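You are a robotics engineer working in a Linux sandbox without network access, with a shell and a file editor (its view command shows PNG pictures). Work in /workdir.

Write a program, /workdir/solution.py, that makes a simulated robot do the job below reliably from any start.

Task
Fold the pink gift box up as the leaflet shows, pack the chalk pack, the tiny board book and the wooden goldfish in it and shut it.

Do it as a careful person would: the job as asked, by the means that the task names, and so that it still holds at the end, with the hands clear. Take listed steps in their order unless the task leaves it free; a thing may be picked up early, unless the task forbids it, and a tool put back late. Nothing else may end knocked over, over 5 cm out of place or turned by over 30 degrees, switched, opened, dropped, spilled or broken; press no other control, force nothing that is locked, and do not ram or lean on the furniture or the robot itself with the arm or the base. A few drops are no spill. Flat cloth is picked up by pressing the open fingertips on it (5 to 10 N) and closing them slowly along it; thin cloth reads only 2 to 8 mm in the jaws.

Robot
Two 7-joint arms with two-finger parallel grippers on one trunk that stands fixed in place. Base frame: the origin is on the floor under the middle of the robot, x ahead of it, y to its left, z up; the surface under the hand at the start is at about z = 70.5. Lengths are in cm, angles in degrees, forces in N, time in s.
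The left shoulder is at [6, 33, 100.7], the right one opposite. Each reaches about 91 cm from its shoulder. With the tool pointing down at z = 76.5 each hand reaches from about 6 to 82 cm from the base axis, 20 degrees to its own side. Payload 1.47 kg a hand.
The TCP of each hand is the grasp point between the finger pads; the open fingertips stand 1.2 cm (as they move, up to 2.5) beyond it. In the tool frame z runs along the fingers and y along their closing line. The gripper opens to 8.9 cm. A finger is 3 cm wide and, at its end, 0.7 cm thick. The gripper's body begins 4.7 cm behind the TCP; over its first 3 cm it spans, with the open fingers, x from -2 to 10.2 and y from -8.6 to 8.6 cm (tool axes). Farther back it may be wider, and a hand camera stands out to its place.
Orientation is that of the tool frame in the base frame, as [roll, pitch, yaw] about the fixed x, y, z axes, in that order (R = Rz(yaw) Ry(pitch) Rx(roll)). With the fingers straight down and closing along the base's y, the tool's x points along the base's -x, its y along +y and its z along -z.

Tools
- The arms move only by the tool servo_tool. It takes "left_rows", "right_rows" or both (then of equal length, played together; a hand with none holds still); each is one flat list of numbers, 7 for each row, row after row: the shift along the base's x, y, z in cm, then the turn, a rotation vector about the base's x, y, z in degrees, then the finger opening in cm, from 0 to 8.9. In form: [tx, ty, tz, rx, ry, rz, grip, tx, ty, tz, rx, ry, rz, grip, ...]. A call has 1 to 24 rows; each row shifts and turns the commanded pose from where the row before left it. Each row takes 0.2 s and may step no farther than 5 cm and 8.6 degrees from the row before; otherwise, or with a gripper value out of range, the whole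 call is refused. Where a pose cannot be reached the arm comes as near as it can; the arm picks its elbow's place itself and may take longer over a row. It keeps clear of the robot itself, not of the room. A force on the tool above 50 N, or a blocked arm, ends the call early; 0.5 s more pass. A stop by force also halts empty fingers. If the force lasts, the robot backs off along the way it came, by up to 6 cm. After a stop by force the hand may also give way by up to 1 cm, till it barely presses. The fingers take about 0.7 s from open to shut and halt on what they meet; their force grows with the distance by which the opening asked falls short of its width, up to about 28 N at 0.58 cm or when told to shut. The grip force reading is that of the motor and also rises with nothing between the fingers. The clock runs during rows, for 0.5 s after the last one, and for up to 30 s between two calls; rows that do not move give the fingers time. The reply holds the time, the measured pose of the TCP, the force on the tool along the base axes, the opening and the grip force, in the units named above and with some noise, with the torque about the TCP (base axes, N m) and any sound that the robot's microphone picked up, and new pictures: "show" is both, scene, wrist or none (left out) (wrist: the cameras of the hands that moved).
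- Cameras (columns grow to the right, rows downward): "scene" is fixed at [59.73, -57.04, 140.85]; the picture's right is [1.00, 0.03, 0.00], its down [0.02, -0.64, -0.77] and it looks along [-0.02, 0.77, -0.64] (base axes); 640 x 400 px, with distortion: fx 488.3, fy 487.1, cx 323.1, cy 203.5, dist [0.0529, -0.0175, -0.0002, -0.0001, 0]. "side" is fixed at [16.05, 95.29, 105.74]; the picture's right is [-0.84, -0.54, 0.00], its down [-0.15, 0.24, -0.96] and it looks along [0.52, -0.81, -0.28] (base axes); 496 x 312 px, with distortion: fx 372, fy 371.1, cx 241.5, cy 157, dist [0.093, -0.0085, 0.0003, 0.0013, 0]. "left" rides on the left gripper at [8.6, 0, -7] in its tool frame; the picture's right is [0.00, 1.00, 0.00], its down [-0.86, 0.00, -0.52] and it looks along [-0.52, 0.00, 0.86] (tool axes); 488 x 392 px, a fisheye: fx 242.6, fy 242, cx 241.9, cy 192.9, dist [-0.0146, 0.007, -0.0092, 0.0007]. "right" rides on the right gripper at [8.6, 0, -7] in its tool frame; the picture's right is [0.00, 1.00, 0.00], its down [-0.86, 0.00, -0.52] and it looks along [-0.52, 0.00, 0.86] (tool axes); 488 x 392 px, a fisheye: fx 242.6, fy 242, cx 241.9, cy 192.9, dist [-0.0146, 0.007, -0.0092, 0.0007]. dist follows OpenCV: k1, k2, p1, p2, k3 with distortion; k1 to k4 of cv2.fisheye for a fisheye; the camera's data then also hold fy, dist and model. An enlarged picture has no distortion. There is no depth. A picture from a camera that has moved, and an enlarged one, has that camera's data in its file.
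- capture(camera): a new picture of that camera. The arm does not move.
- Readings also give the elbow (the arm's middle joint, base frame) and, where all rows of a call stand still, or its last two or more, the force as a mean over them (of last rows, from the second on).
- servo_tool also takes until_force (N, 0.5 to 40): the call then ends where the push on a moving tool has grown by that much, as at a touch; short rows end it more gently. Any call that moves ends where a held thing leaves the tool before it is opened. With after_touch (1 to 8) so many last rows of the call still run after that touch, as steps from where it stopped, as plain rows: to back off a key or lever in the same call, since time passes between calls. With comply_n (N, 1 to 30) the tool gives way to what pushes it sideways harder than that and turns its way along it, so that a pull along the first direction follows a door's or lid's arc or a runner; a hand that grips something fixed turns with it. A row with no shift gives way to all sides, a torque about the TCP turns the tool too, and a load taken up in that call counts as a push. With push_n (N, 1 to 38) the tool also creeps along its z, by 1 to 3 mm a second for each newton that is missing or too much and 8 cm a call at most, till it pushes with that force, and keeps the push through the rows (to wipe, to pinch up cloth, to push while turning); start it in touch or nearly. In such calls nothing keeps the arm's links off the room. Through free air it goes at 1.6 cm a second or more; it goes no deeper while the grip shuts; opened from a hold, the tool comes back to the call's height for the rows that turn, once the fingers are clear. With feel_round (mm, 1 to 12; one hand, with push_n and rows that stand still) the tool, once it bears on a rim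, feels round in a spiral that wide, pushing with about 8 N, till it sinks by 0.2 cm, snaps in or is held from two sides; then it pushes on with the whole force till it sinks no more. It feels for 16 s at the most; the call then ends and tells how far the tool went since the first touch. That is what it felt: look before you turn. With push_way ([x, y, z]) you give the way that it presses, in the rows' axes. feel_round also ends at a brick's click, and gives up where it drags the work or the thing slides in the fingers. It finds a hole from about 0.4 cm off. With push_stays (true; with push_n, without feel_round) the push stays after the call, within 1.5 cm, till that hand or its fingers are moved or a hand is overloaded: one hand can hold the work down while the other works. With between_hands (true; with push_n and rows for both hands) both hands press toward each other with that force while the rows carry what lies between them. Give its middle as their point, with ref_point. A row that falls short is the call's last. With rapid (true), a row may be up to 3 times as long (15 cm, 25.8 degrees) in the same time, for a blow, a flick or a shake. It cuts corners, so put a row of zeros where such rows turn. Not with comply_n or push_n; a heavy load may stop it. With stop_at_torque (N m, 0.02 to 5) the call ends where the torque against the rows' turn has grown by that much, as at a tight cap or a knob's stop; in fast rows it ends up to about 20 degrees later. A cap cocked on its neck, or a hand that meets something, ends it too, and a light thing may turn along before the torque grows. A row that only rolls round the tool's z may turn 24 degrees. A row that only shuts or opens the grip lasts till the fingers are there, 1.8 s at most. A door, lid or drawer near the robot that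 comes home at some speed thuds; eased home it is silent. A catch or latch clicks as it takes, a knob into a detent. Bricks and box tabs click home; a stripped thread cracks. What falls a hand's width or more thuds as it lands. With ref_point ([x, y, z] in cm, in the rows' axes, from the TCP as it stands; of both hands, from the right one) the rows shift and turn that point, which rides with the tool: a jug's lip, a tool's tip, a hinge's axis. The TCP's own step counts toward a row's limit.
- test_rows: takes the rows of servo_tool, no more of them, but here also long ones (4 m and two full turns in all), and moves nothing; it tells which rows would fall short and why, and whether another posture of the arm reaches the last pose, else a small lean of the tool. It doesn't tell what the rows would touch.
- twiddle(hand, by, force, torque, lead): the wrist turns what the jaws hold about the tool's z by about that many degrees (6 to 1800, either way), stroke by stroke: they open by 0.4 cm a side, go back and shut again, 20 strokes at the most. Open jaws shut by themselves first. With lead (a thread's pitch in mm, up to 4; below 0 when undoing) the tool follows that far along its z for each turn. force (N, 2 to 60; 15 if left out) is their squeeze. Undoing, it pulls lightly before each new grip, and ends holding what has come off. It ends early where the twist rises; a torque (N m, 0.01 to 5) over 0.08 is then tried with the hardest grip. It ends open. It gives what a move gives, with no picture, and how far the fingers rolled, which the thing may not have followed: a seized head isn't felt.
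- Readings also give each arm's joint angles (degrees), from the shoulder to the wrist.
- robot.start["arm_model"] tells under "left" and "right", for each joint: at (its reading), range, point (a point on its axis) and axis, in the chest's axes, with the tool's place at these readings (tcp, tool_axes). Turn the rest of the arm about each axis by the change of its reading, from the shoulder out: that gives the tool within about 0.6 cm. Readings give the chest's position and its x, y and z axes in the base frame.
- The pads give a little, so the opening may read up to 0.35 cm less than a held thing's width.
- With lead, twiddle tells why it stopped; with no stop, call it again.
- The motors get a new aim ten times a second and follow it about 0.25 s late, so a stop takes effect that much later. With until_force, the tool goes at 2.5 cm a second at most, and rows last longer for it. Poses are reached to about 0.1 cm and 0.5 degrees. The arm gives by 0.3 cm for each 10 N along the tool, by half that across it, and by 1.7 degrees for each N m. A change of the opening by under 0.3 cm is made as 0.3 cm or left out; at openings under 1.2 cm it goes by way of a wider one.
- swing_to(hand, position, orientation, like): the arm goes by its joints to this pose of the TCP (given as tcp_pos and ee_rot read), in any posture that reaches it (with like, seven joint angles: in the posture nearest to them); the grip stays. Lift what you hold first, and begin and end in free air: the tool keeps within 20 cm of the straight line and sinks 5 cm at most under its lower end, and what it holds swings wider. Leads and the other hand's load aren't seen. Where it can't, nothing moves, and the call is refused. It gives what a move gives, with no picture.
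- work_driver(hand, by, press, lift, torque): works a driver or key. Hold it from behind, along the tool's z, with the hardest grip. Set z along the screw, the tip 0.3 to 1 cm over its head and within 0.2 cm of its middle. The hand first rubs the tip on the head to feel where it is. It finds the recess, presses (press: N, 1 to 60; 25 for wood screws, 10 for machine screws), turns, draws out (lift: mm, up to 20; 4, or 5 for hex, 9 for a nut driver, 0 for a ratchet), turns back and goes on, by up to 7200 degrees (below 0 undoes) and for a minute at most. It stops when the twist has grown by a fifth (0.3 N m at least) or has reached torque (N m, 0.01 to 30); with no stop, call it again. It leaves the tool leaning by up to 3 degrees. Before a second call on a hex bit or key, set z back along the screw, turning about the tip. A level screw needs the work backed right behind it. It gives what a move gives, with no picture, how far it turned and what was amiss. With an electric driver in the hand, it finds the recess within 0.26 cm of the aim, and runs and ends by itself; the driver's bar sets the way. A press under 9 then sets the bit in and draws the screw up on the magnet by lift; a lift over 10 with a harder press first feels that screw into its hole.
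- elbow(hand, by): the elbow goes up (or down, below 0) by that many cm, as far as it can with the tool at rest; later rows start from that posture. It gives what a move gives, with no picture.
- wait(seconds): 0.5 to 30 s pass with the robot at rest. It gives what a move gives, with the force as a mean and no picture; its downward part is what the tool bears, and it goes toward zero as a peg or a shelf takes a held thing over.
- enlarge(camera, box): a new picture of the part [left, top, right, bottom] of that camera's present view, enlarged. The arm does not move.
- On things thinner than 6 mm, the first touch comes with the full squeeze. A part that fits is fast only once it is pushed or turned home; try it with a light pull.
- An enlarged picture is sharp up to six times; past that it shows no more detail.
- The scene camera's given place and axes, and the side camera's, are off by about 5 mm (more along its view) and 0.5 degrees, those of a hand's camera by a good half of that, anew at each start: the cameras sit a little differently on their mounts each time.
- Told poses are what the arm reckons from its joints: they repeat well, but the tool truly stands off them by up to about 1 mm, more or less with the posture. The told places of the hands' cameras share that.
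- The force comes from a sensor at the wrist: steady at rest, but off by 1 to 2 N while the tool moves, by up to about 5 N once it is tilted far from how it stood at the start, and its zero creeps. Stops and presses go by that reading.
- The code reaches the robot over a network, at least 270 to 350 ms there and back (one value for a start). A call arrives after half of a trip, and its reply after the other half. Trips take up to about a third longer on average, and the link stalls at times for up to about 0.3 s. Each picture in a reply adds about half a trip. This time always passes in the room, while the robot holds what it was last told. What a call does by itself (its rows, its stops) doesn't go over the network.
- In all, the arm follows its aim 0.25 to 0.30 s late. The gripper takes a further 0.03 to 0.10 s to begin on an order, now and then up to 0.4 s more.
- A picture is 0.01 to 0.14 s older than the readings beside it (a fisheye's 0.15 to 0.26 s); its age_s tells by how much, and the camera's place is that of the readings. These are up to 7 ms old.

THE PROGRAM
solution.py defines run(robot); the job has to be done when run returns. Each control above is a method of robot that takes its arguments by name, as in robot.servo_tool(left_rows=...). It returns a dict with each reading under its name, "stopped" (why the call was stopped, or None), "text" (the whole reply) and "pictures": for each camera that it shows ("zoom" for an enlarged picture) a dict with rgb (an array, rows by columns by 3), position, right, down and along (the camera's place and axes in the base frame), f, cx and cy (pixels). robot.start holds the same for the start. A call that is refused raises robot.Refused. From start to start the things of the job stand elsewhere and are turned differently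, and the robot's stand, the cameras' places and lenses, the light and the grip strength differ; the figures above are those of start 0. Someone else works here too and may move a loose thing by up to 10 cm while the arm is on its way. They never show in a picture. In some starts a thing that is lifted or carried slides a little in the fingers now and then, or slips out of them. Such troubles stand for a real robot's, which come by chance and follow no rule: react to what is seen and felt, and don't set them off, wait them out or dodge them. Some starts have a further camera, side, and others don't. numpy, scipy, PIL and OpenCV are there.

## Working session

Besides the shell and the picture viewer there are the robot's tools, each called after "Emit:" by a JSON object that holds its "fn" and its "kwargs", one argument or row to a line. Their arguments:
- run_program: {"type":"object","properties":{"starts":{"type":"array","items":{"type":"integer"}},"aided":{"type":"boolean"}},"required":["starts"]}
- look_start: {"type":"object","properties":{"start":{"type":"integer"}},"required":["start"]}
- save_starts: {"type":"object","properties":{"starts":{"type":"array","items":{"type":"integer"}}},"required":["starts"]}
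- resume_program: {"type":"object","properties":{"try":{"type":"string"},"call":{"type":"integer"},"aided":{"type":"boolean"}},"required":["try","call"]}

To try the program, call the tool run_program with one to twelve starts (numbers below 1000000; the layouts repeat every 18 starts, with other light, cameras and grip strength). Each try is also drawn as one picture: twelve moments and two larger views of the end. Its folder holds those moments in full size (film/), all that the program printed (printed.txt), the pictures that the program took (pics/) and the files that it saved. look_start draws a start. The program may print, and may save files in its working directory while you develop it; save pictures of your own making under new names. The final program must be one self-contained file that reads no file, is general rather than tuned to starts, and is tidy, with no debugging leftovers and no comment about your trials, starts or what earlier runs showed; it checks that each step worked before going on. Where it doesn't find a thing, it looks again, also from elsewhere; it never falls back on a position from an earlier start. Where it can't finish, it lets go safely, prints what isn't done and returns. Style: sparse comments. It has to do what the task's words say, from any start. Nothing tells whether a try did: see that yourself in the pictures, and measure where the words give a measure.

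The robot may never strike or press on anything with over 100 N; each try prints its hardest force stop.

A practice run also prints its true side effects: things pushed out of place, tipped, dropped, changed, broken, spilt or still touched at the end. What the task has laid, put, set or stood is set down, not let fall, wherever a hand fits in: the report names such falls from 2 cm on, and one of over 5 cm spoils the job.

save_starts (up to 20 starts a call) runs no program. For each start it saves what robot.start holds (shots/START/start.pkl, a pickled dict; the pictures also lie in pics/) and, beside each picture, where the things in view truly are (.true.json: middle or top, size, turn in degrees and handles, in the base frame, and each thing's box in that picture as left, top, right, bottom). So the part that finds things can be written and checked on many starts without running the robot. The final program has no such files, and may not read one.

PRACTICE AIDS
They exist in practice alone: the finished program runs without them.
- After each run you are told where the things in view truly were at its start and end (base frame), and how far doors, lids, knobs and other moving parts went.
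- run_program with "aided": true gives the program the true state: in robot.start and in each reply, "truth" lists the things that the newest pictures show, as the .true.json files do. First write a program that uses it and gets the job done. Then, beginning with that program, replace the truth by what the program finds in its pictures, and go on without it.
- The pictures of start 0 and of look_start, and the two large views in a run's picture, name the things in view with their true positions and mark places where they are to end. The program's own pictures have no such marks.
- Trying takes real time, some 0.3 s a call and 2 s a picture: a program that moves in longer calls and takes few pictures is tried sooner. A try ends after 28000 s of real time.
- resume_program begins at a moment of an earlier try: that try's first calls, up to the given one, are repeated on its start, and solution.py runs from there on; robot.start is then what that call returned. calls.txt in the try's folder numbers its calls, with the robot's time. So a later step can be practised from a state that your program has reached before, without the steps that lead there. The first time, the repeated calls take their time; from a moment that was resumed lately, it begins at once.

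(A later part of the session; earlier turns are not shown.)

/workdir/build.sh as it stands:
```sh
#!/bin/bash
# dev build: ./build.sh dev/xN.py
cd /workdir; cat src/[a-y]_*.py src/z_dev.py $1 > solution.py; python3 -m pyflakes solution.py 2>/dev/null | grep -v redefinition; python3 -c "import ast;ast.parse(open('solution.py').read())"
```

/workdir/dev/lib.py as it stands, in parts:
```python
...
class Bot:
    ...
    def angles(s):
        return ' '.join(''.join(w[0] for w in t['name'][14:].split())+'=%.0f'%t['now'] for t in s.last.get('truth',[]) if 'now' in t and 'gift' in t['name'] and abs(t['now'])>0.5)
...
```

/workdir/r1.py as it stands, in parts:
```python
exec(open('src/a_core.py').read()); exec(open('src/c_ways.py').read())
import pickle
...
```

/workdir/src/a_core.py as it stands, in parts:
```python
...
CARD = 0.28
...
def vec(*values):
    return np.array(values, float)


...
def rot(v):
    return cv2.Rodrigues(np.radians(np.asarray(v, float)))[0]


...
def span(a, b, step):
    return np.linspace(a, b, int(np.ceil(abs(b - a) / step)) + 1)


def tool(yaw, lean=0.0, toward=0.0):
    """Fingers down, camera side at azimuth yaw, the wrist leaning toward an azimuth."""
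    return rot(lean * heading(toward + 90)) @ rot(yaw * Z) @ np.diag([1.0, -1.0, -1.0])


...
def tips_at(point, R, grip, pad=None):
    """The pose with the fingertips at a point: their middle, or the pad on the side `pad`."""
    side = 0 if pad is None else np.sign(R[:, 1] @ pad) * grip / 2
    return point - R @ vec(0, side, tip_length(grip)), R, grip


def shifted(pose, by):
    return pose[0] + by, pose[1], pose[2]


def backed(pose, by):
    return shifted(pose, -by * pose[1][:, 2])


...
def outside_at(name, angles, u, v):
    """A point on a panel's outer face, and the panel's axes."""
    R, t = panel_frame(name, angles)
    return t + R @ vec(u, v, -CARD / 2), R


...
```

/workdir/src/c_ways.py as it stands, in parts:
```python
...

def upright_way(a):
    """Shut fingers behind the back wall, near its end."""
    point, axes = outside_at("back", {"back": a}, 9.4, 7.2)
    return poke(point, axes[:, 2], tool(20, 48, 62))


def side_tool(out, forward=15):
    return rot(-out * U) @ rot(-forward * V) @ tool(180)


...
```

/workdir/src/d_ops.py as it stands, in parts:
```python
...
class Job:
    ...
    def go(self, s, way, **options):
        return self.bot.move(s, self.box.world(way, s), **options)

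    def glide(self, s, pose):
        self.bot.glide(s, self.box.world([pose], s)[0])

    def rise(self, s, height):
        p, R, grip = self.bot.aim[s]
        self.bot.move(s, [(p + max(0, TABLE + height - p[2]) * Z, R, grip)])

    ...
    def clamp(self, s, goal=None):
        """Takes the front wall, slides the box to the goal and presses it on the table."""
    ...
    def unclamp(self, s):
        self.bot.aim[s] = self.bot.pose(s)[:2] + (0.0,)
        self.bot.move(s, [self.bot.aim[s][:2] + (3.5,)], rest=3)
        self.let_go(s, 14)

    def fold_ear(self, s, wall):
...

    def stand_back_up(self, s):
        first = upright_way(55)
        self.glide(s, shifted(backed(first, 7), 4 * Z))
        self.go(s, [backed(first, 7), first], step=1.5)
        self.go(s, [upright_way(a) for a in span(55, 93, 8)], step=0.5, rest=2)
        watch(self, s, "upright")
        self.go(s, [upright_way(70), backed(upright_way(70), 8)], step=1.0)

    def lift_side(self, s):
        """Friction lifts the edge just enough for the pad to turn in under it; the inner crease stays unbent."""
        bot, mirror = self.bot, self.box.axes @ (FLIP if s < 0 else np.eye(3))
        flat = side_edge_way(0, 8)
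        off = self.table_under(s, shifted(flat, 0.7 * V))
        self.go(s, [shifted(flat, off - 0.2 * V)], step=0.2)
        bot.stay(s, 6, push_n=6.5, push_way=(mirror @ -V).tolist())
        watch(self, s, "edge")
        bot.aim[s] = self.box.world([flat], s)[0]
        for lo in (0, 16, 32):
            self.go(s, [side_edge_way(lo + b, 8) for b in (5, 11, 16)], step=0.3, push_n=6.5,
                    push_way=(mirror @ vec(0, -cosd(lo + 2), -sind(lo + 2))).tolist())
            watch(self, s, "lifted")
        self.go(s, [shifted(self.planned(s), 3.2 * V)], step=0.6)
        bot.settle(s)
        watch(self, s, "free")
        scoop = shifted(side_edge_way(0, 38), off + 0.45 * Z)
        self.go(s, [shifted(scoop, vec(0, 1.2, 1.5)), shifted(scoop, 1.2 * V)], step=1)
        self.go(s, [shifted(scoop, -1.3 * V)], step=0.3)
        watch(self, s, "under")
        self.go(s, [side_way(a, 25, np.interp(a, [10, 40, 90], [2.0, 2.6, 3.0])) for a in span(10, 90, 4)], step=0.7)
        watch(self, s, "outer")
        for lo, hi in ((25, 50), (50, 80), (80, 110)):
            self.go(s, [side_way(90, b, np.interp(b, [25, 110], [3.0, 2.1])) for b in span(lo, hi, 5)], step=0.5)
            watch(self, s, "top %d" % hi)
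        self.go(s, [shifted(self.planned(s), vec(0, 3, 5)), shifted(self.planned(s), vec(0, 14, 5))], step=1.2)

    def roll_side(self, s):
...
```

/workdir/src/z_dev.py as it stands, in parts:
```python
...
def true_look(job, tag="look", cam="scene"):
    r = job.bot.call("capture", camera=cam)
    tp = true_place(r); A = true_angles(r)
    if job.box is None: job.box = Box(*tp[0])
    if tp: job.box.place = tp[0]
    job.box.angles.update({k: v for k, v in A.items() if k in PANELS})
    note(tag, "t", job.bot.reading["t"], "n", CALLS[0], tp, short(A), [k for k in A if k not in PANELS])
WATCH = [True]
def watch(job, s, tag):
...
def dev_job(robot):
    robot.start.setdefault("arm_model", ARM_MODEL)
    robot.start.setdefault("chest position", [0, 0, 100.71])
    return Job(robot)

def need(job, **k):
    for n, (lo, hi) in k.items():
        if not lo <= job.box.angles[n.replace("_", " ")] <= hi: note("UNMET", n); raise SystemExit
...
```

```bash
cd /workdir && for r in 023 025 026; do cat runs/$r*/log.txt | cut -c1-170; done
```

```text
look t 0.0 n 1 (array([50.4 , 26.2 ,  4.65]), 0, 70.6)  []
   stopped 9 stopped in row 4 (left hand): the held thing left the tool; the commanded pose is now the measured one
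look t 27.1 n 13 (array([43.6, 21.6,  4.2]), 0, 70.7)  []
   stopped 19 stopped in row 3 (left hand): the held thing left the tool; the commanded pose is now the measured one
look t 41.1 n 23 (array([42.6, 22. ,  0. ]), 0, 70.7)  []
hold [-6.36  1.09 20.68]
hold [-3.27  0.14 21.51]
hold [-1.97  0.32 21.79]
look t 57.9 n 32 (array([42.6, 22. ,  0. ]), 0, 70.6)  []
  front 45   err [-0.14 -0.14 -0.08] [-0.  0.  0.] F [-3.1 -0.5 -2.7] w 5.52 | front=42 | d [0.1 0.  0.3] tilt 0 n 37
  front      err [-0.24  0.14  0.42] [-0.  1.  0.] F [-6.4 -1.8  6.1] w 3.04 | front=139 lfe=-9 rfe=-9 | d [0.1 0.  0.1] tilt 0 n 39
FRONT t 102.1 n 43 (array([42.7 , 22.  ,  0.34]), 0, 70.6) front=83 lfe=-1 rfe=-1 []
[85.5, 33.2, -31.1, 104.0, 26.7, 39.7, 130.2]
hold [-3.55 -7.59 19.47]
hold [-1.62 -3.78 21.28]
hold [-0.42 -1.41 21.76]
look t 138.0 n 59 (array([42.6 , 22.2 ,  0.55]), 0, 70.6) front=83 lfe=-1 rfe=-1 []
table -0.045863986500212145
  edge       err [-0.58 -0.11  0.03] [ 0. -1.  0.] F [4.6 1.2 0.7] w 0.00 | front=83 lfe=-1 rfe=-1 | d [-0.1  0.   0.3] tilt 0 n 68
  prise 17   err [-0.59 -0.11  0.09] [ 0. -1.  1.] F [7.9 2.8 0.3] w 0.00 | back=6 front=83 lfe=-1 lw=4 lid=6 rfe=-1 | d [-0.1  0.   0.3] tilt 0 n 70
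  prise 34   err [-0.45 -0.09  0.18] [ 0. -1.  1.] F [8.9 2.4 1.6] w 0.00 | back=11 front=83 lfe=-1 lw=8 lid=13 rfe=-1 | d [-0.2  0.   0.6] tilt 0 n 72
  prise 51   err [-0.5  -0.05  0.26] [-0. -1.  1.] F [6.7 2.3 3. ] w 0.00 | back=5 front=83 lfe=-1 lw=11 lid=39 rfe=-1 | d [-0.2  0.   0.6] tilt 0 n 74
PRISED t 165.8 n 78 (array([42.4 , 22.2 ,  1.17]), 0, 70.6) front=83 lfe=-1 lw=1 lid=12 rfe=-1 []
  under      err [-0.   -0.02 -0.04] [-0. -0. -0.] F [ 0.4  0.2 -0.1] w 4.53 | front=83 lfe=-1 lw=1 lid=12 rfe=-1 | d [0. 0. 0.] tilt 0 n 83
  back 12    err [ 0.09  0.21 -0.07] [0. 0. 0.] F [ 1.7  3.6 -0.5] w 4.60 | back=6 front=83 lfe=-1 lw=12 lid=23 rfe=-1 | d [ 0.1  0.  -0.5] tilt 0 n 85
  back 40    err [ 0.02 -0.01 -0.03] [-0.  0.  0.] F [ 1.8  1.2 -0.9] w 4.55 | back=20 front=83 lfe=-1 lw=37 lid=33 rfe=-1 | d [ 0.1  0.  -0.5] tilt 0 n 87
  back 76    err [0.   0.02 0.04] [0. 0. 0.] F [2.  0.9 0.9] w 4.55 | back=58 front=83 lw=45 lid=38 rfe=-1 | d [ 0.1  0.  -0.5] tilt 0 n 89
BACKLIFT t 192.7 n 93 (array([42.5 , 22.2 ,  0.66]), 0, 70.6) back=25 front=83 lfe=-1 lid=18 rfe=-1 []
hold [-4.88 -5.92 19.99]
hold [-2.98 -3.16 21.38]
hold [-1.85 -2.58 22.2 ]
look t 212.5 n 106 (array([42.4 , 22.  ,  0.66]), 0, 70.6) back=24 front=83 lw=23 lid=18 rfe=-1 []
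  back 90    err [-0.15 -0.14 -0.  ] [0. 0. 0.] F [ 1.  -0.7  0.9] w 0.00 | back=85 flap=2 front=83 lw=23 lid=37 rfe=-1 | d [0. 0. 0.] tilt 0 n 111
  back 120   err [-0.22 -0.13 -0.07] [0. 0. 0.] F [-0.  -0.1  1.4] w 0.00 | back=68 flap=2 front=83 lw=23 lid=98 rfe=-1 | d [0. 0. 0.] tilt 0 n 113
  back       err [ 0.26 -0.14  0.92] [ 0. -1.  0.] F [-0.8  3.5 20.6] w 0.00 | back=86 flap=-21 front=79 lw=23 lid=97 rfe=-1 | d [0. 0. 0.] tilt 0 n 115
BACK t 267.5 n 120 (array([42.4 , 22.  ,  0.66]), 0, 70.6) back=38 flap=-10 front=67 lid=58 rfe=-1 []
look t 166.1 n 1 (array([42.4 , 22.2 ,  1.17]), 0, 70.6) front=83 lfe=-1 lw=1 lid=12 rfe=-1 []
  under      err [ 0.07  0.32 -0.01] [-0.  0.  0.] F [ 0.3  3.2 -0.3] w 4.07 | front=83 lfe=-1 lw=1 lid=12 rfe=-1 | d [ 0.   0.  -0.2] tilt 0 n 6
  back 15    err [-0.05  0.09 -0.07] [-0. -0. -0.] F [ 0.6  0.9 -1.8] w 4.05 | back=14 flap=-1 front=83 lfe=-1 lw=1 lid=34 rfe=-1 | d [ 0.1  0.  -0.8] tilt 0 n 8
  back 40    err [-0.02  0.08 -0.1 ] [-0.  0. -0.] F [ 1.3  0.1 -1.1] w 4.05 | back=38 flap=-1 front=83 lfe=-1 lw=1 lid=36 rfe=-1 | d [ 0.1  0.  -0.8] tilt 0 n 10
  back 63    err [ 0.01  0.16 -0.08] [ 0. -0.  0.] F [1.5 0.4 0.1] w 4.00 | back=62 front=83 lfe=-1 lw=1 lid=36 rfe=-1 | d [ 0.1  0.  -0.7] tilt 0 n 12
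BACKLIFT t 198.1 n 16 (array([42.5 , 22.2 ,  0.34]), 0, 70.6) back=28 front=83 lfe=-1 lid=16 rfe=-1 []
hold [-4.64 -6.64 23.31]
hold [-3.85 -4.51 25.69]
hold [-1.64 -1.36 25.4 ]
look t 217.9 n 29 (array([42.4 , 22.  ,  0.66]), 0, 70.7) back=27 front=83 lw=1 rfe=-1 []
  back 60    err [0.05 0.04 0.13] [-0. -0.  0.] F [1.  0.3 0.4] w 0.00 | back=61 flap=2 front=83 lw=1 lid=30 rfe=-1 | d [0. 0. 0.] tilt 0 n 34
  back 95    err [0.   0.12 0.09] [-0. -0.  0.] F [ 0.8 -0.2  0.3] w 0.00 | back=98 flap=2 front=83 lw=1 lid=31 rfe=-1 | d [0. 0. 0.] tilt 0 n 36
  back 76    err [0.04 0.07 0.12] [-0. -0. -0.] F [ 0.3 -0.4  0.5] w 0.00 | back=77 flap=2 front=83 lw=1 lid=25 rfe=-1 | d [0. 0. 0.] tilt 0 n 38
  back 78    err [0.03 0.08 0.12] [ 0. -0. -0.] F [ 0.8 -0.2  1.6] w 0.00 | back=42 flap=1 lw=1 lid=86 rfe=-1 | d [0.  0.  0.1] tilt 0 n 40
  back 141   err [ 0.58 -0.01  1.3 ] [ 0. -1. -0.] F [-1.3  3.6 24.4] w 0.00 | back=96 flap=-4 front=76 lw=1 lid=85 rfe=-1 | d [0. 0. 0.] tilt 0 n 42
BACK t 280.4 n 47 (array([42.4 , 22.  ,  0.66]), 0, 70.7) back=55 flap=-1 front=77 lid=54 rfe=-1 []
UNMET back
look t 218.2 n 1 (array([42.4 , 22.  ,  0.66]), 0, 70.7) back=27 front=83 lw=1 rfe=-1 []
  back       err [-0.06 -0.1  -0.09] [-0. -0.  0.] F [ 0.4 -0.2  0.4] w 0.00 | back=128 flap=2 front=83 lw=1 lid=31 rfe=-1 | d [0. 0. 0.] tilt 0 n 7
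BACK t 256.5 n 12 (array([42.4 , 22.  ,  0.66]), 0, 70.6) back=74 flap=2 front=83 lid=18 rfe=-1 []
  back       err [ 0.25 -0.22  0.14] [-0. -0.  0.] F [3.2 1.3 8.5] w 0.00 | back=141 flap=2 front=82 lid=22 rbe=-8 rfe=-1 | d [0. 0. 0.] tilt 0 n 17
BACK t 299.1 n 22 (array([42.4 , 22.  ,  0.66]), 0, 70.7) back=86 flap=2 front=81 lid=18 rbe=-1 rfe=-1 []
hold [-4.46 -5.96 19.62]
hold [-2.47 -2.88 21.11]
hold [-2.59 -3.08 22.01]
look t 320.5 n 36 (array([42.5, 22.1,  0. ]), 0, 70.6) back=27 flap=-1 front=80 lfe=-1 lid=110 rfe=-1 rw=20 []
```

```bash
cd /workdir && cat > dev/x6.py <<'E'
@guarded
def run(robot):
    job = dev_job(robot); bot = job.bot; s = 1
    true_look(job)
    R = tool(90)
    job.rise(1, 26)
    job.glide(1, tips_at(vec(0, 3, 25), R, 0.0))
    job.go(1, [tips_at(vec(0, 3, 19), R, 0.0)])
    for u in (4.5, 6, 8, 10, 2):
        job.go(1, [tips_at(vec(u, 3, 18.5), R, 0.0)], step=0.7, rest=3); watch(job, 1, "u %s" % u)
    job.rise(1, 26)
    job.stand_back_up(1); job.rise(1, 26); true_look(job, "UP")
    def sleeve(back, lid, g, up=0):
        p, axes = outside_at("lid", {"back": back, "lid": lid}, 20.3 + up, 3)
        return tips_at(p + 0.14 * axes[:, 2], rot(-(back + lid - 90) * V) @ R, g)
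    b, l = job.box.angles["back"], job.box.angles["lid"]
    job.glide(1, sleeve(b, l, 4, 9))
    job.go(1, [sleeve(b, l, 4)], step=1.5)
    job.go(1, [sleeve(b, l, 0.7)], rest=4); watch(job, 1, "sleeve")
    for x in (0, -15, -30):
        job.go(1, [sleeve(b + (l - x) * 0.15, x, 0.7)], step=0.5, turn=3, rest=3); watch(job, 1, "lid %s" % x)
    job.go(1, [sleeve(b, -5, 0.7)], step=0.5, turn=3)
    job.go(1, [sleeve(b, -5, 4)], rest=3); job.go(1, [sleeve(b, -5, 4, 9)]); true_look(job, "SLEEVE")
E
./build.sh dev/x6.py
```

```text
(no output)
```

Emit:
{"fn": "resume_program", "kwargs": {
  "try": "028_start2",
  "call": 168,
  "aided": true
}}

```text
start 2: the program ran to its end; ended at 452 s after 36 calls; force stops 0; side effects: gift box front is still touched; picture: runs/039_start2/film.png
truly, at the start (base frame, cm): pink gift box middle [50.4, 26.2, 70.6], turned -85.0 degrees; chalk pack middle [53.6, -12.2, 71.9], turned -98.0 degrees; pink gift box inside top [50.8, 26.3, 70.8], turned -85.0 degrees; tiny board book middle [48.6, -22.7, 71.9], turned -81.0 degrees; wooden goldfish middle [44.8, -11.4, 71.9], turned -85.0 degrees; pink gift box right outer wall middle [51.3, 14.5, 70.6], turned to -0.0 degrees (shut 90.0, open 0.0); pink gift box front wall middle [42.1, 25.6, 70.6], turned to 0.0 degrees (shut 90.0, open 0.0); pink gift box right front ear middle [43.1, 14.7, 70.6], turned to -0.0 degrees (shut 90.0, open 0.0); pink gift box right wall top middle [51.6, 11.3, 70.6], turned to 0.0 degrees (shut 90.0, open 0.0); pink gift box back wall middle [58.7, 26.9, 70.6], turned to -0.0 degrees (shut 90.0, open 0.0); pink gift box right back ear middle [59.4, 16.0, 70.6], turned to 0.0 degrees (shut 90.0, open 0.0); pink gift box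 right inner wall middle [51.8, 8.1, 70.6], turned to 0.0 degrees (shut 90.0, open 0.0); wooden play tray middle [48.8, -18.2, 71.2], turned -93.0 degrees; pink gift box left outer wall middle [49.4, 37.9, 70.6], turned to -0.0 degrees (shut 90.0, open 0.0); pink gift box left front ear middle [41.4, 36.4, 70.6], turned to -0.0 degrees (shut 90.0, open 0.0); pink gift box left back ear middle [57.6, 37.7, 70.6], turned to 0.0 degrees (shut 90.0, open 0.0)
truly, at the end (base frame, cm): pink gift box middle [43.1, 22.8, 70.7], turned -95.0 degrees; chalk pack middle [53.6, -12.2, 71.9], turned -98.0 degrees; pink gift box inside top [43.5, 22.7, 70.8], turned -95.0 degrees; tiny board book middle [48.6, -22.7, 71.9], turned -81.0 degrees; wooden goldfish middle [44.8, -11.4, 71.9], turned -85.0 degrees; pink gift box front wall middle [37.7, 23.3, 73.5], turned to 89.9 degrees (shut 90.0, open 0.0); pink gift box right front ear middle [36.7, 12.4, 73.4], turned to -1.1 degrees (shut 90.0, open 0.0); pink gift box right outer wall middle [42.1, 11.1, 70.7], turned to 0.0 degrees (shut 90.0, open 0.0); pink gift box tuck flap middle [64.1, 20.9, 80.8], turned to 0.9 degrees (shut 90.0, open 0.0); pink gift box right wall top middle [41.8, 7.8, 70.7], turned to 0.1 degrees (shut 90.0, open 0.0); pink gift box left lid wing middle [58.9, 31.2, 76.1], turned to -1.4 degrees (shut 90.0, open 0.0); pink gift box left front ear middle [40.8, 31.4, 73.4], turned to 92.8 degrees (shut 90.0, open 0.0); pink gift box back wall middle [51.1, 22.1, 71.8], turned to 23.9 degrees (shut 90.0, open 0.0); pink gift box right back ear middle [50.0, 11.2, 71.7], turned to -0.7 degrees (shut 90.0, open 0.0); pink gift box right inner wall middle [41.5, 4.7, 70.7], turned to -0.0 degrees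 (shut 90.0, open 0.0); pink gift box lid middle [57.9, 21.4, 76.1], turned to 12.9 degrees (shut 90.0, open 0.0)
truly, parts that move: pink gift box right outer wall turns from 90 (shut) to 0 (open) degrees: -0 at the start, -0 to -0 on the way, 0 at the end; pink gift box front wall turns from 90 (shut) to 0 (open) degrees: 0 at the start, 0 to 90 on the way, 89.9 at the end; pink gift box right front ear turns from 90 (shut) to 0 (open) degrees: -0 at the start, -1.1 to -0 on the way, -1.1 at the end; pink gift box right wall top turns from 90 (shut) to 0 (open) degrees: 0 at the start, 0 to 0.1 on the way, 0.1 at the end; pink gift box back wall turns from 90 (shut) to 0 (open) degrees: -0 at the start, -0 to 74.9 on the way, 23.9 at the end; pink gift box right back ear turns from 90 (shut) to 0 (open) degrees: 0 at the start, -1.2 to 0 on the way, -0.7 at the end; pink gift box right inner wall turns from 90 (shut) to 0 (open) degrees: 0 at the start, 0 to 0 on the way, -0 at the end; pink gift box left outer wall turns from 90 (shut) to 0 (open) degrees: -0 at the start, -0 to -0 on the way, 0 at the end
```

```bash
cd /workdir && ./lg | cut -c1-190
```

```text
== runs/039_start2
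look t 396.3 n 1 (array([43.2, 22.8, -4.7]), 0, 70.7) back=75 front=90 lfe=93 lid=17 rbe=-1 rfe=-1 []
  u 4.5      err [-0.1  -0.03 -0.03] [ 0. -0. -0.] F [0.  0.  0.4] w 0.00 | back=75 flap=1 front=90 lfe=93 lid=17 rbe=-1 rfe=-1 | d [0. 0. 0.] tilt 0 n 6
  u 6        err [-0.12 -0.03 -0.01] [ 0. -0. -0.] F [ 0.  -0.1  0.2] w 0.00 | back=73 flap=1 front=90 lfe=93 lid=16 rbe=-1 rfe=-1 | d [0. 0. 0.] tilt 0 n 8
  u 8        err [-0.13  0.01  0.  ] [ 0. -0. -0.] F [-0.2  0.1  0.2] w 0.00 | back=68 flap=1 front=90 lfe=93 lid=15 rbe=-1 rfe=-1 | d [0. 0. 0.] tilt 0 n 10
  u 10       err [-0.14  0.06 -0.02] [ 0. -0. -0.] F [-0.1  0.1  0.4] w 0.00 | back=63 flap=1 front=90 lfe=93 lid=14 rbe=-1 rfe=-1 | d [0. 0. 0.] tilt 0 n 12
  u 2        err [-0.09 -0.02 -0.06] [ 0. -0. -0.] F [-0.1 -0.   0.2] w 0.00 | back=65 flap=1 front=90 lfe=93 lid=14 rbe=-1 rfe=-1 | d [0. 0. 0.] tilt 0 n 14
  upright    err [-0.15 -0.07 -0.01] [ 0. -0.  0.] F [0.1 0.6 0.8] w 0.00 | back=23 front=90 lbe=124 lfe=93 lw=-1 lid=13 rfe=-1 | d [-0.1 -0.1 -0.5] tilt 0 n 19
UP t 437.0 n 22 (array([43.1 , 22.7 , -5.09]), 0, 70.7) back=24 front=90 lbe=88 lfe=93 lid=13 rbe=-1 rfe=-1 []
   ! 23 ['left hand out of reach, approached as far as the arm can: row 8 (row 8: the arm is stretched; short by 1.1 cm and 5.0 degrees)']
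   ! 24 ['left hand out of reach, approached as far as the arm can: row 2 (row 2: the arm is stretched; short by 1.5 cm and 6.0 degrees)']
   ! 25 ['left hand out of reach, approached as far as the arm can: row 1 (row 1: the arm is stretched; short by 0.7 cm and 3.0 degrees)']
  sleeve     err [0. 0. 0.] [0. 0. 0.] F [-0.1 -0.   0.2] w 3.61 | back=24 flap=1 front=90 lfe=93 lw=-1 lid=13 rbe=-1 rfe=-1 | d [0.  0.1 0.1] tilt 0 n 26
   ! 27 ['left hand out of reach, approached as far as the arm can: row 3 (row 3: the arm is stretched; short by 0.5 cm and 2.0 degrees)']
  lid 0      err [0. 0. 0.] [0. 0. 0.] F [0.  0.  0.6] w 0.64 | back=24 flap=1 front=90 lfe=93 lw=-1 lid=13 rbe=-1 rfe=-1 | d [0.  0.1 0.1] tilt 0 n 28
   ! 29 ['left hand out of reach, approached as far as the arm can: row 2 (row 2: the arm is stretched; short by 0.4 cm and 2.0 degrees)']
  lid -15    err [0. 0. 0.] [0. 0. 0.] F [-0.3  0.2  0.5] w 0.64 | back=24 flap=1 front=90 lfe=93 lw=-1 lid=13 rbe=-1 rfe=-1 | d [0.  0.1 0.1] tilt 0 n 30
   ! 31 ['left hand out of reach, approached as far as the arm can: row 1 (row 1: the arm is stretched; short by 0.4 cm and 2.0 degrees)']
  lid -30    err [0. 0. 0.] [0. 0. 0.] F [-0.3  0.2  0.7] w 0.64 | back=24 flap=1 front=90 lfe=93 lw=-1 lid=13 rbe=-1 rfe=-1 | d [0.  0.1 0.1] tilt 0 n 32
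   ! 33 ['left hand out of reach, approached as far as the arm can: row 1 (row 1: the arm is stretched; short by 0.4 cm and 2.0 degrees)']
   ! 34 ['left hand out of reach, approached as far as the arm can: row 1 (row 1: the arm is stretched; short by 1.5 cm and 6.0 degrees)']
   ! 35 ['left hand out of reach, approached as far as the arm can: row 1 (row 1: the arm is stretched; short by 1.9 cm and 6.0 degrees)']
SLEEVE t 451.4 n 36 (array([43.1, 22.8, -5.2]), 0, 70.7) back=24 flap=1 front=90 lfe=93 lw=-1 lid=13 rbe=-1 rfe=-1 []
```

```bash
cd /workdir && python3 - <<'E'
p='src/c_ways.py'; s=open(p).read()
i=s.index('def upright_way'); j=s.index('def side_tool(')
s=s[:i]+'''def lid_grip(back, lid, grip):
    """The pads across the crease between lid and flap."""
    point, axes = outside_at("lid", {"back": back, "lid": lid}, 20.3, 3.5)
    R = rot(-(back + lid - 90) * V) @ tool(90)
    return tips_at(point + CARD / 2 * axes[:, 2], R, CARD)[:2] + (grip,)


'''+s[j:]
open(p,'w').write(s)
p='src/d_ops.py'; s=open(p).read()
i=s.index('    def stand_back_up'); j=s.index('    def lift_side(')
s=s[:i]+'''    def square_lid(self, s):
        """Stands the back wall upright and straightens the lid, so that neither is in the side wall's way."""
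        back, lid = self.box.angles["back"], self.box.angles["lid"]
        self.rise(s, 27)
        self.glide(s, backed(lid_grip(back, lid, 7.0), 9))
        self.go(s, [lid_grip(back, lid, 7.0)], step=1.5)
        self.go(s, [lid_grip(back, lid, g) for g in span(7.0, 1.4, 0.7)] + [lid_grip(back, lid, 0.0)], rest=4)
        watch(self, s, "lid grip")
        way = [shifted(lid_grip(back + (90 - back) * f, lid + (-6 - lid) * f, 0.0), 0.12 * f * Z) for f in span(0, 1, 0.2)]
        self.go(s, way, step=0.4, turn=2, rest=4)
        watch(self, s, "lid square")
        self.go(s, [way[-1][:2] + (4.0,)], rest=3)
        self.go(s, [backed(way[-1][:2] + (4.0,), 9)], step=1.5)

'''+s[j:]
open(p,'w').write(s)
E
cat > dev/x6.py <<'E'
@guarded
def run(robot):
    job = dev_job(robot); bot = job.bot
    true_look(job)
    job.square_lid(1); true_look(job, "UP"); need(job, back=(80, 95), lid=(-15, 5))
    job.glide(1, tips_at(vec(-2, 22, 24), tool(180), 5))
    job.lift_side(1); true_look(job, "LIFT"); need(job, left_top=(30, 60))
    job.roll_side(1); true_look(job, "SIDE", "left"); need(job, left_outer=(85, 95))
    job.unclamp(-1); job.glide(-1, tips_at(vec(-2, 22, 24), tool(20), 0)); true_look(job, "FREE")
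    job.clamp(1); true_look(job, "CLAMP"); WATCH[0] = False
    job.fold_ear(-1, "back"); job.rise(-1, 16); true_look(job, "BEAR")
    job.fold_ear(-1, "front"); job.rise(-1, 16); true_look(job, "FEAR"); need(job, right_front_ear=(70, 110), right_back_ear=(70, 110))
    job.lift_side(-1); true_look(job, "LIFT"); need(job, right_top=(30, 60)); WATCH[0] = True
    job.roll_side(-1); true_look(job, "SIDE", "right")
E
./build.sh dev/x6.py
```

```text
(no output)
```

Emit:
{"fn": "resume_program", "kwargs": {
  "try": "028_start2",
  "call": 168,
  "aided": true
}}

```text
start 2: the program ran to its end; ended at 419 s after 11 calls; force stops 0; side effects: gift box front is still touched; picture: runs/040_start2/film.png
truly, at the start (base frame, cm): pink gift box middle [50.4, 26.2, 70.6], turned -85.0 degrees; chalk pack middle [53.6, -12.2, 71.9], turned -98.0 degrees; pink gift box inside top [50.8, 26.3, 70.8], turned -85.0 degrees; tiny board book middle [48.6, -22.7, 71.9], turned -81.0 degrees; wooden goldfish middle [44.8, -11.4, 71.9], turned -85.0 degrees; pink gift box right outer wall middle [51.3, 14.5, 70.6], turned to -0.0 degrees (shut 90.0, open 0.0); pink gift box front wall middle [42.1, 25.6, 70.6], turned to 0.0 degrees (shut 90.0, open 0.0); pink gift box right front ear middle [43.1, 14.7, 70.6], turned to -0.0 degrees (shut 90.0, open 0.0); pink gift box right wall top middle [51.6, 11.3, 70.6], turned to 0.0 degrees (shut 90.0, open 0.0); pink gift box back wall middle [58.7, 26.9, 70.6], turned to -0.0 degrees (shut 90.0, open 0.0); pink gift box right back ear middle [59.4, 16.0, 70.6], turned to 0.0 degrees (shut 90.0, open 0.0); pink gift box right inner wall middle [51.8, 8.1, 70.6], turned to 0.0 degrees (shut 90.0, open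 0.0); wooden play tray middle [48.8, -18.2, 71.2], turned -93.0 degrees; pink gift box left outer wall middle [49.4, 37.9, 70.6], turned to -0.0 degrees (shut 90.0, open 0.0); pink gift box left front ear middle [41.4, 36.4, 70.6], turned to -0.0 degrees (shut 90.0, open 0.0); pink gift box left back ear middle [57.6, 37.7, 70.6], turned to 0.0 degrees (shut 90.0, open 0.0)
truly, at the end (base frame, cm): pink gift box middle [43.2, 22.9, 70.7], turned -95.0 degrees; chalk pack middle [53.6, -12.2, 71.9], turned -98.0 degrees; pink gift box inside top [43.6, 22.8, 70.8], turned -95.0 degrees; tiny board book middle [48.6, -22.7, 71.9], turned -81.0 degrees; wooden goldfish middle [44.8, -11.4, 71.9], turned -85.0 degrees; pink gift box front wall middle [37.8, 23.3, 73.5], turned to 89.7 degrees (shut 90.0, open 0.0); pink gift box right front ear middle [36.8, 12.5, 73.4], turned to -1.1 degrees (shut 90.0, open 0.0); pink gift box tuck flap middle [49.4, 22.3, 89.4], turned to -1.5 degrees (shut 90.0, open 0.0); pink gift box right outer wall middle [42.2, 11.1, 70.7], turned to 0.1 degrees (shut 90.0, open 0.0); pink gift box right wall top middle [41.9, 7.9, 70.7], turned to 0.1 degrees (shut 90.0, open 0.0); pink gift box back wall middle [49.0, 22.4, 73.5], turned to 80.5 degrees (shut 90.0, open 0.0); pink gift box right back ear middle [48.2, 11.5, 73.4], turned to -1.2 degrees (shut 90.0, open 0.0); pink gift box left front ear middle [40.8, 31.5, 73.4], turned to 92.8 degrees (shut 90.0, open 0.0); pink gift box lid middle [49.4, 22.3, 81.6], turned to 10.4 degrees (shut 90.0, open 0.0); pink gift box right lid wing middle [48.6, 12.6, 81.7], turned to 0.0 degrees (shut 90.0, open 0.0); pink gift box right inner wall middle [41.7, 4.8, 70.7], turned to -0.0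 degrees (shut 90.0, open 0.0)
truly, parts that move: pink gift box right outer wall turns from 90 (shut) to 0 (open) degrees: -0 at the start, -0 to 0.1 on the way, 0.1 at the end; pink gift box front wall turns from 90 (shut) to 0 (open) degrees: 0 at the start, 0 to 90.3 on the way, 89.7 at the end; pink gift box right front ear turns from 90 (shut) to 0 (open) degrees: -0 at the start, -1.1 to -0 on the way, -1.1 at the end; pink gift box right wall top turns from 90 (shut) to 0 (open) degrees: 0 at the start, 0 to 0.1 on the way, 0.1 at the end; pink gift box back wall turns from 90 (shut) to 0 (open) degrees: -0 at the start, -0 to 83.9 on the way, 80.5 at the end; pink gift box right back ear turns from 90 (shut) to 0 (open) degrees: 0 at the start, -1.2 to 0 on the way, -1.2 at the end; pink gift box right inner wall turns from 90 (shut) to 0 (open) degrees: 0 at the start, 0 to 0 on the way, -0 at the end; pink gift box left outer wall turns from 90 (shut) to 0 (open) degrees: -0 at the start, -0 to -0 on the way, -0 at the end
```

```bash
cd /workdir && ./lg | cut -c1-170 | grep -v "lifted\|edge\|free\|table"
```

```text
== runs/040_start2
look t 396.3 n 1 (array([43.2, 22.8, -4.7]), 0, 70.7) back=75 front=90 lfe=93 lid=17 rbe=-1 rfe=-1 []
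  lid grip   err [-0.04  0.13 -0.19] [-0. -0. -0.] F [-0.   0.1  0.2] w 0.32 | back=75 front=90 lfe=93 lid=17 rbe=-1 rfe=-1 | d [0. 0. 0.] tilt 0 n 6
  lid square err [ 0.02  0.18 -0.18] [ 0. -1. -0.] F [ 1.9 -0.3  0. ] w 0.32 | back=84 flap=-2 front=90 lfe=93 lid=2 rbe=-1 rfe=-1 | d [ 0.   0.1 -0.3] tilt 1 n 8
UP t 418.3 n 11 (array([43.2 , 22.9 , -5.01]), 0, 70.7) back=80 flap=-2 front=90 lfe=93 lid=10 rbe=-1 rfe=-1 []
UNMET lid
```

```bash
cd /workdir; ls; ls src dev runs | head -150; wc -l src/*.py; cat build.sh lg
```

```text
build.sh
c1.py
c2.py
chk.py
dev
lg
mont.py
o1.py
opt.py
pics
r1.py
runs
shots
solution.py
src
start0
tools_geom.py
tools_lay.py
tools_sheet.py
v
dev:
e1.py
e2.py
e3.py
e4.py
e5.py
e6.py
e7.py
lib.py
x1.py
x2.py
x3.py
x4.py
x5.py
x6.py

runs:
002_start0
003_start0
004_start0
005_start11
006_start11
007_start11
008_start11
009_start11
010_start11
011_start11
012_start11
013_start11
014_start11
015_start11
016_start11
017_start11
018_start2
019_start2
020_start2
021_start2
022_start2
023_start2
024_start2
025_start2
026_start2
027_start2
028_start2
029_start2
030_start2
031_start2
032_start2
033_start2
034_start2
035_start2
036_start2
037_start2
038_start2
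039_start2
040_start2

src:
a_core.py
c_ways.py
d_ops.py
z_dev.py
  284 src/a_core.py
   97 src/c_ways.py
  232 src/d_ops.py
   65 src/z_dev.py
  678 total
#!/bin/bash
# dev build: ./build.sh dev/xN.py
cd /workdir; cat src/[a-y]_*.py src/z_dev.py $1 > solution.py; python3 -m pyflakes solution.py 2>/dev/null | grep -v redefinition; python3 -c "import ast;ast.parse(open('solution.py').read())"
#!/bin/bash
cd /workdir; for d in $(ls -d runs/* | tail -${1:-1}); do echo "== $d"; cat $d/log.txt; done
```

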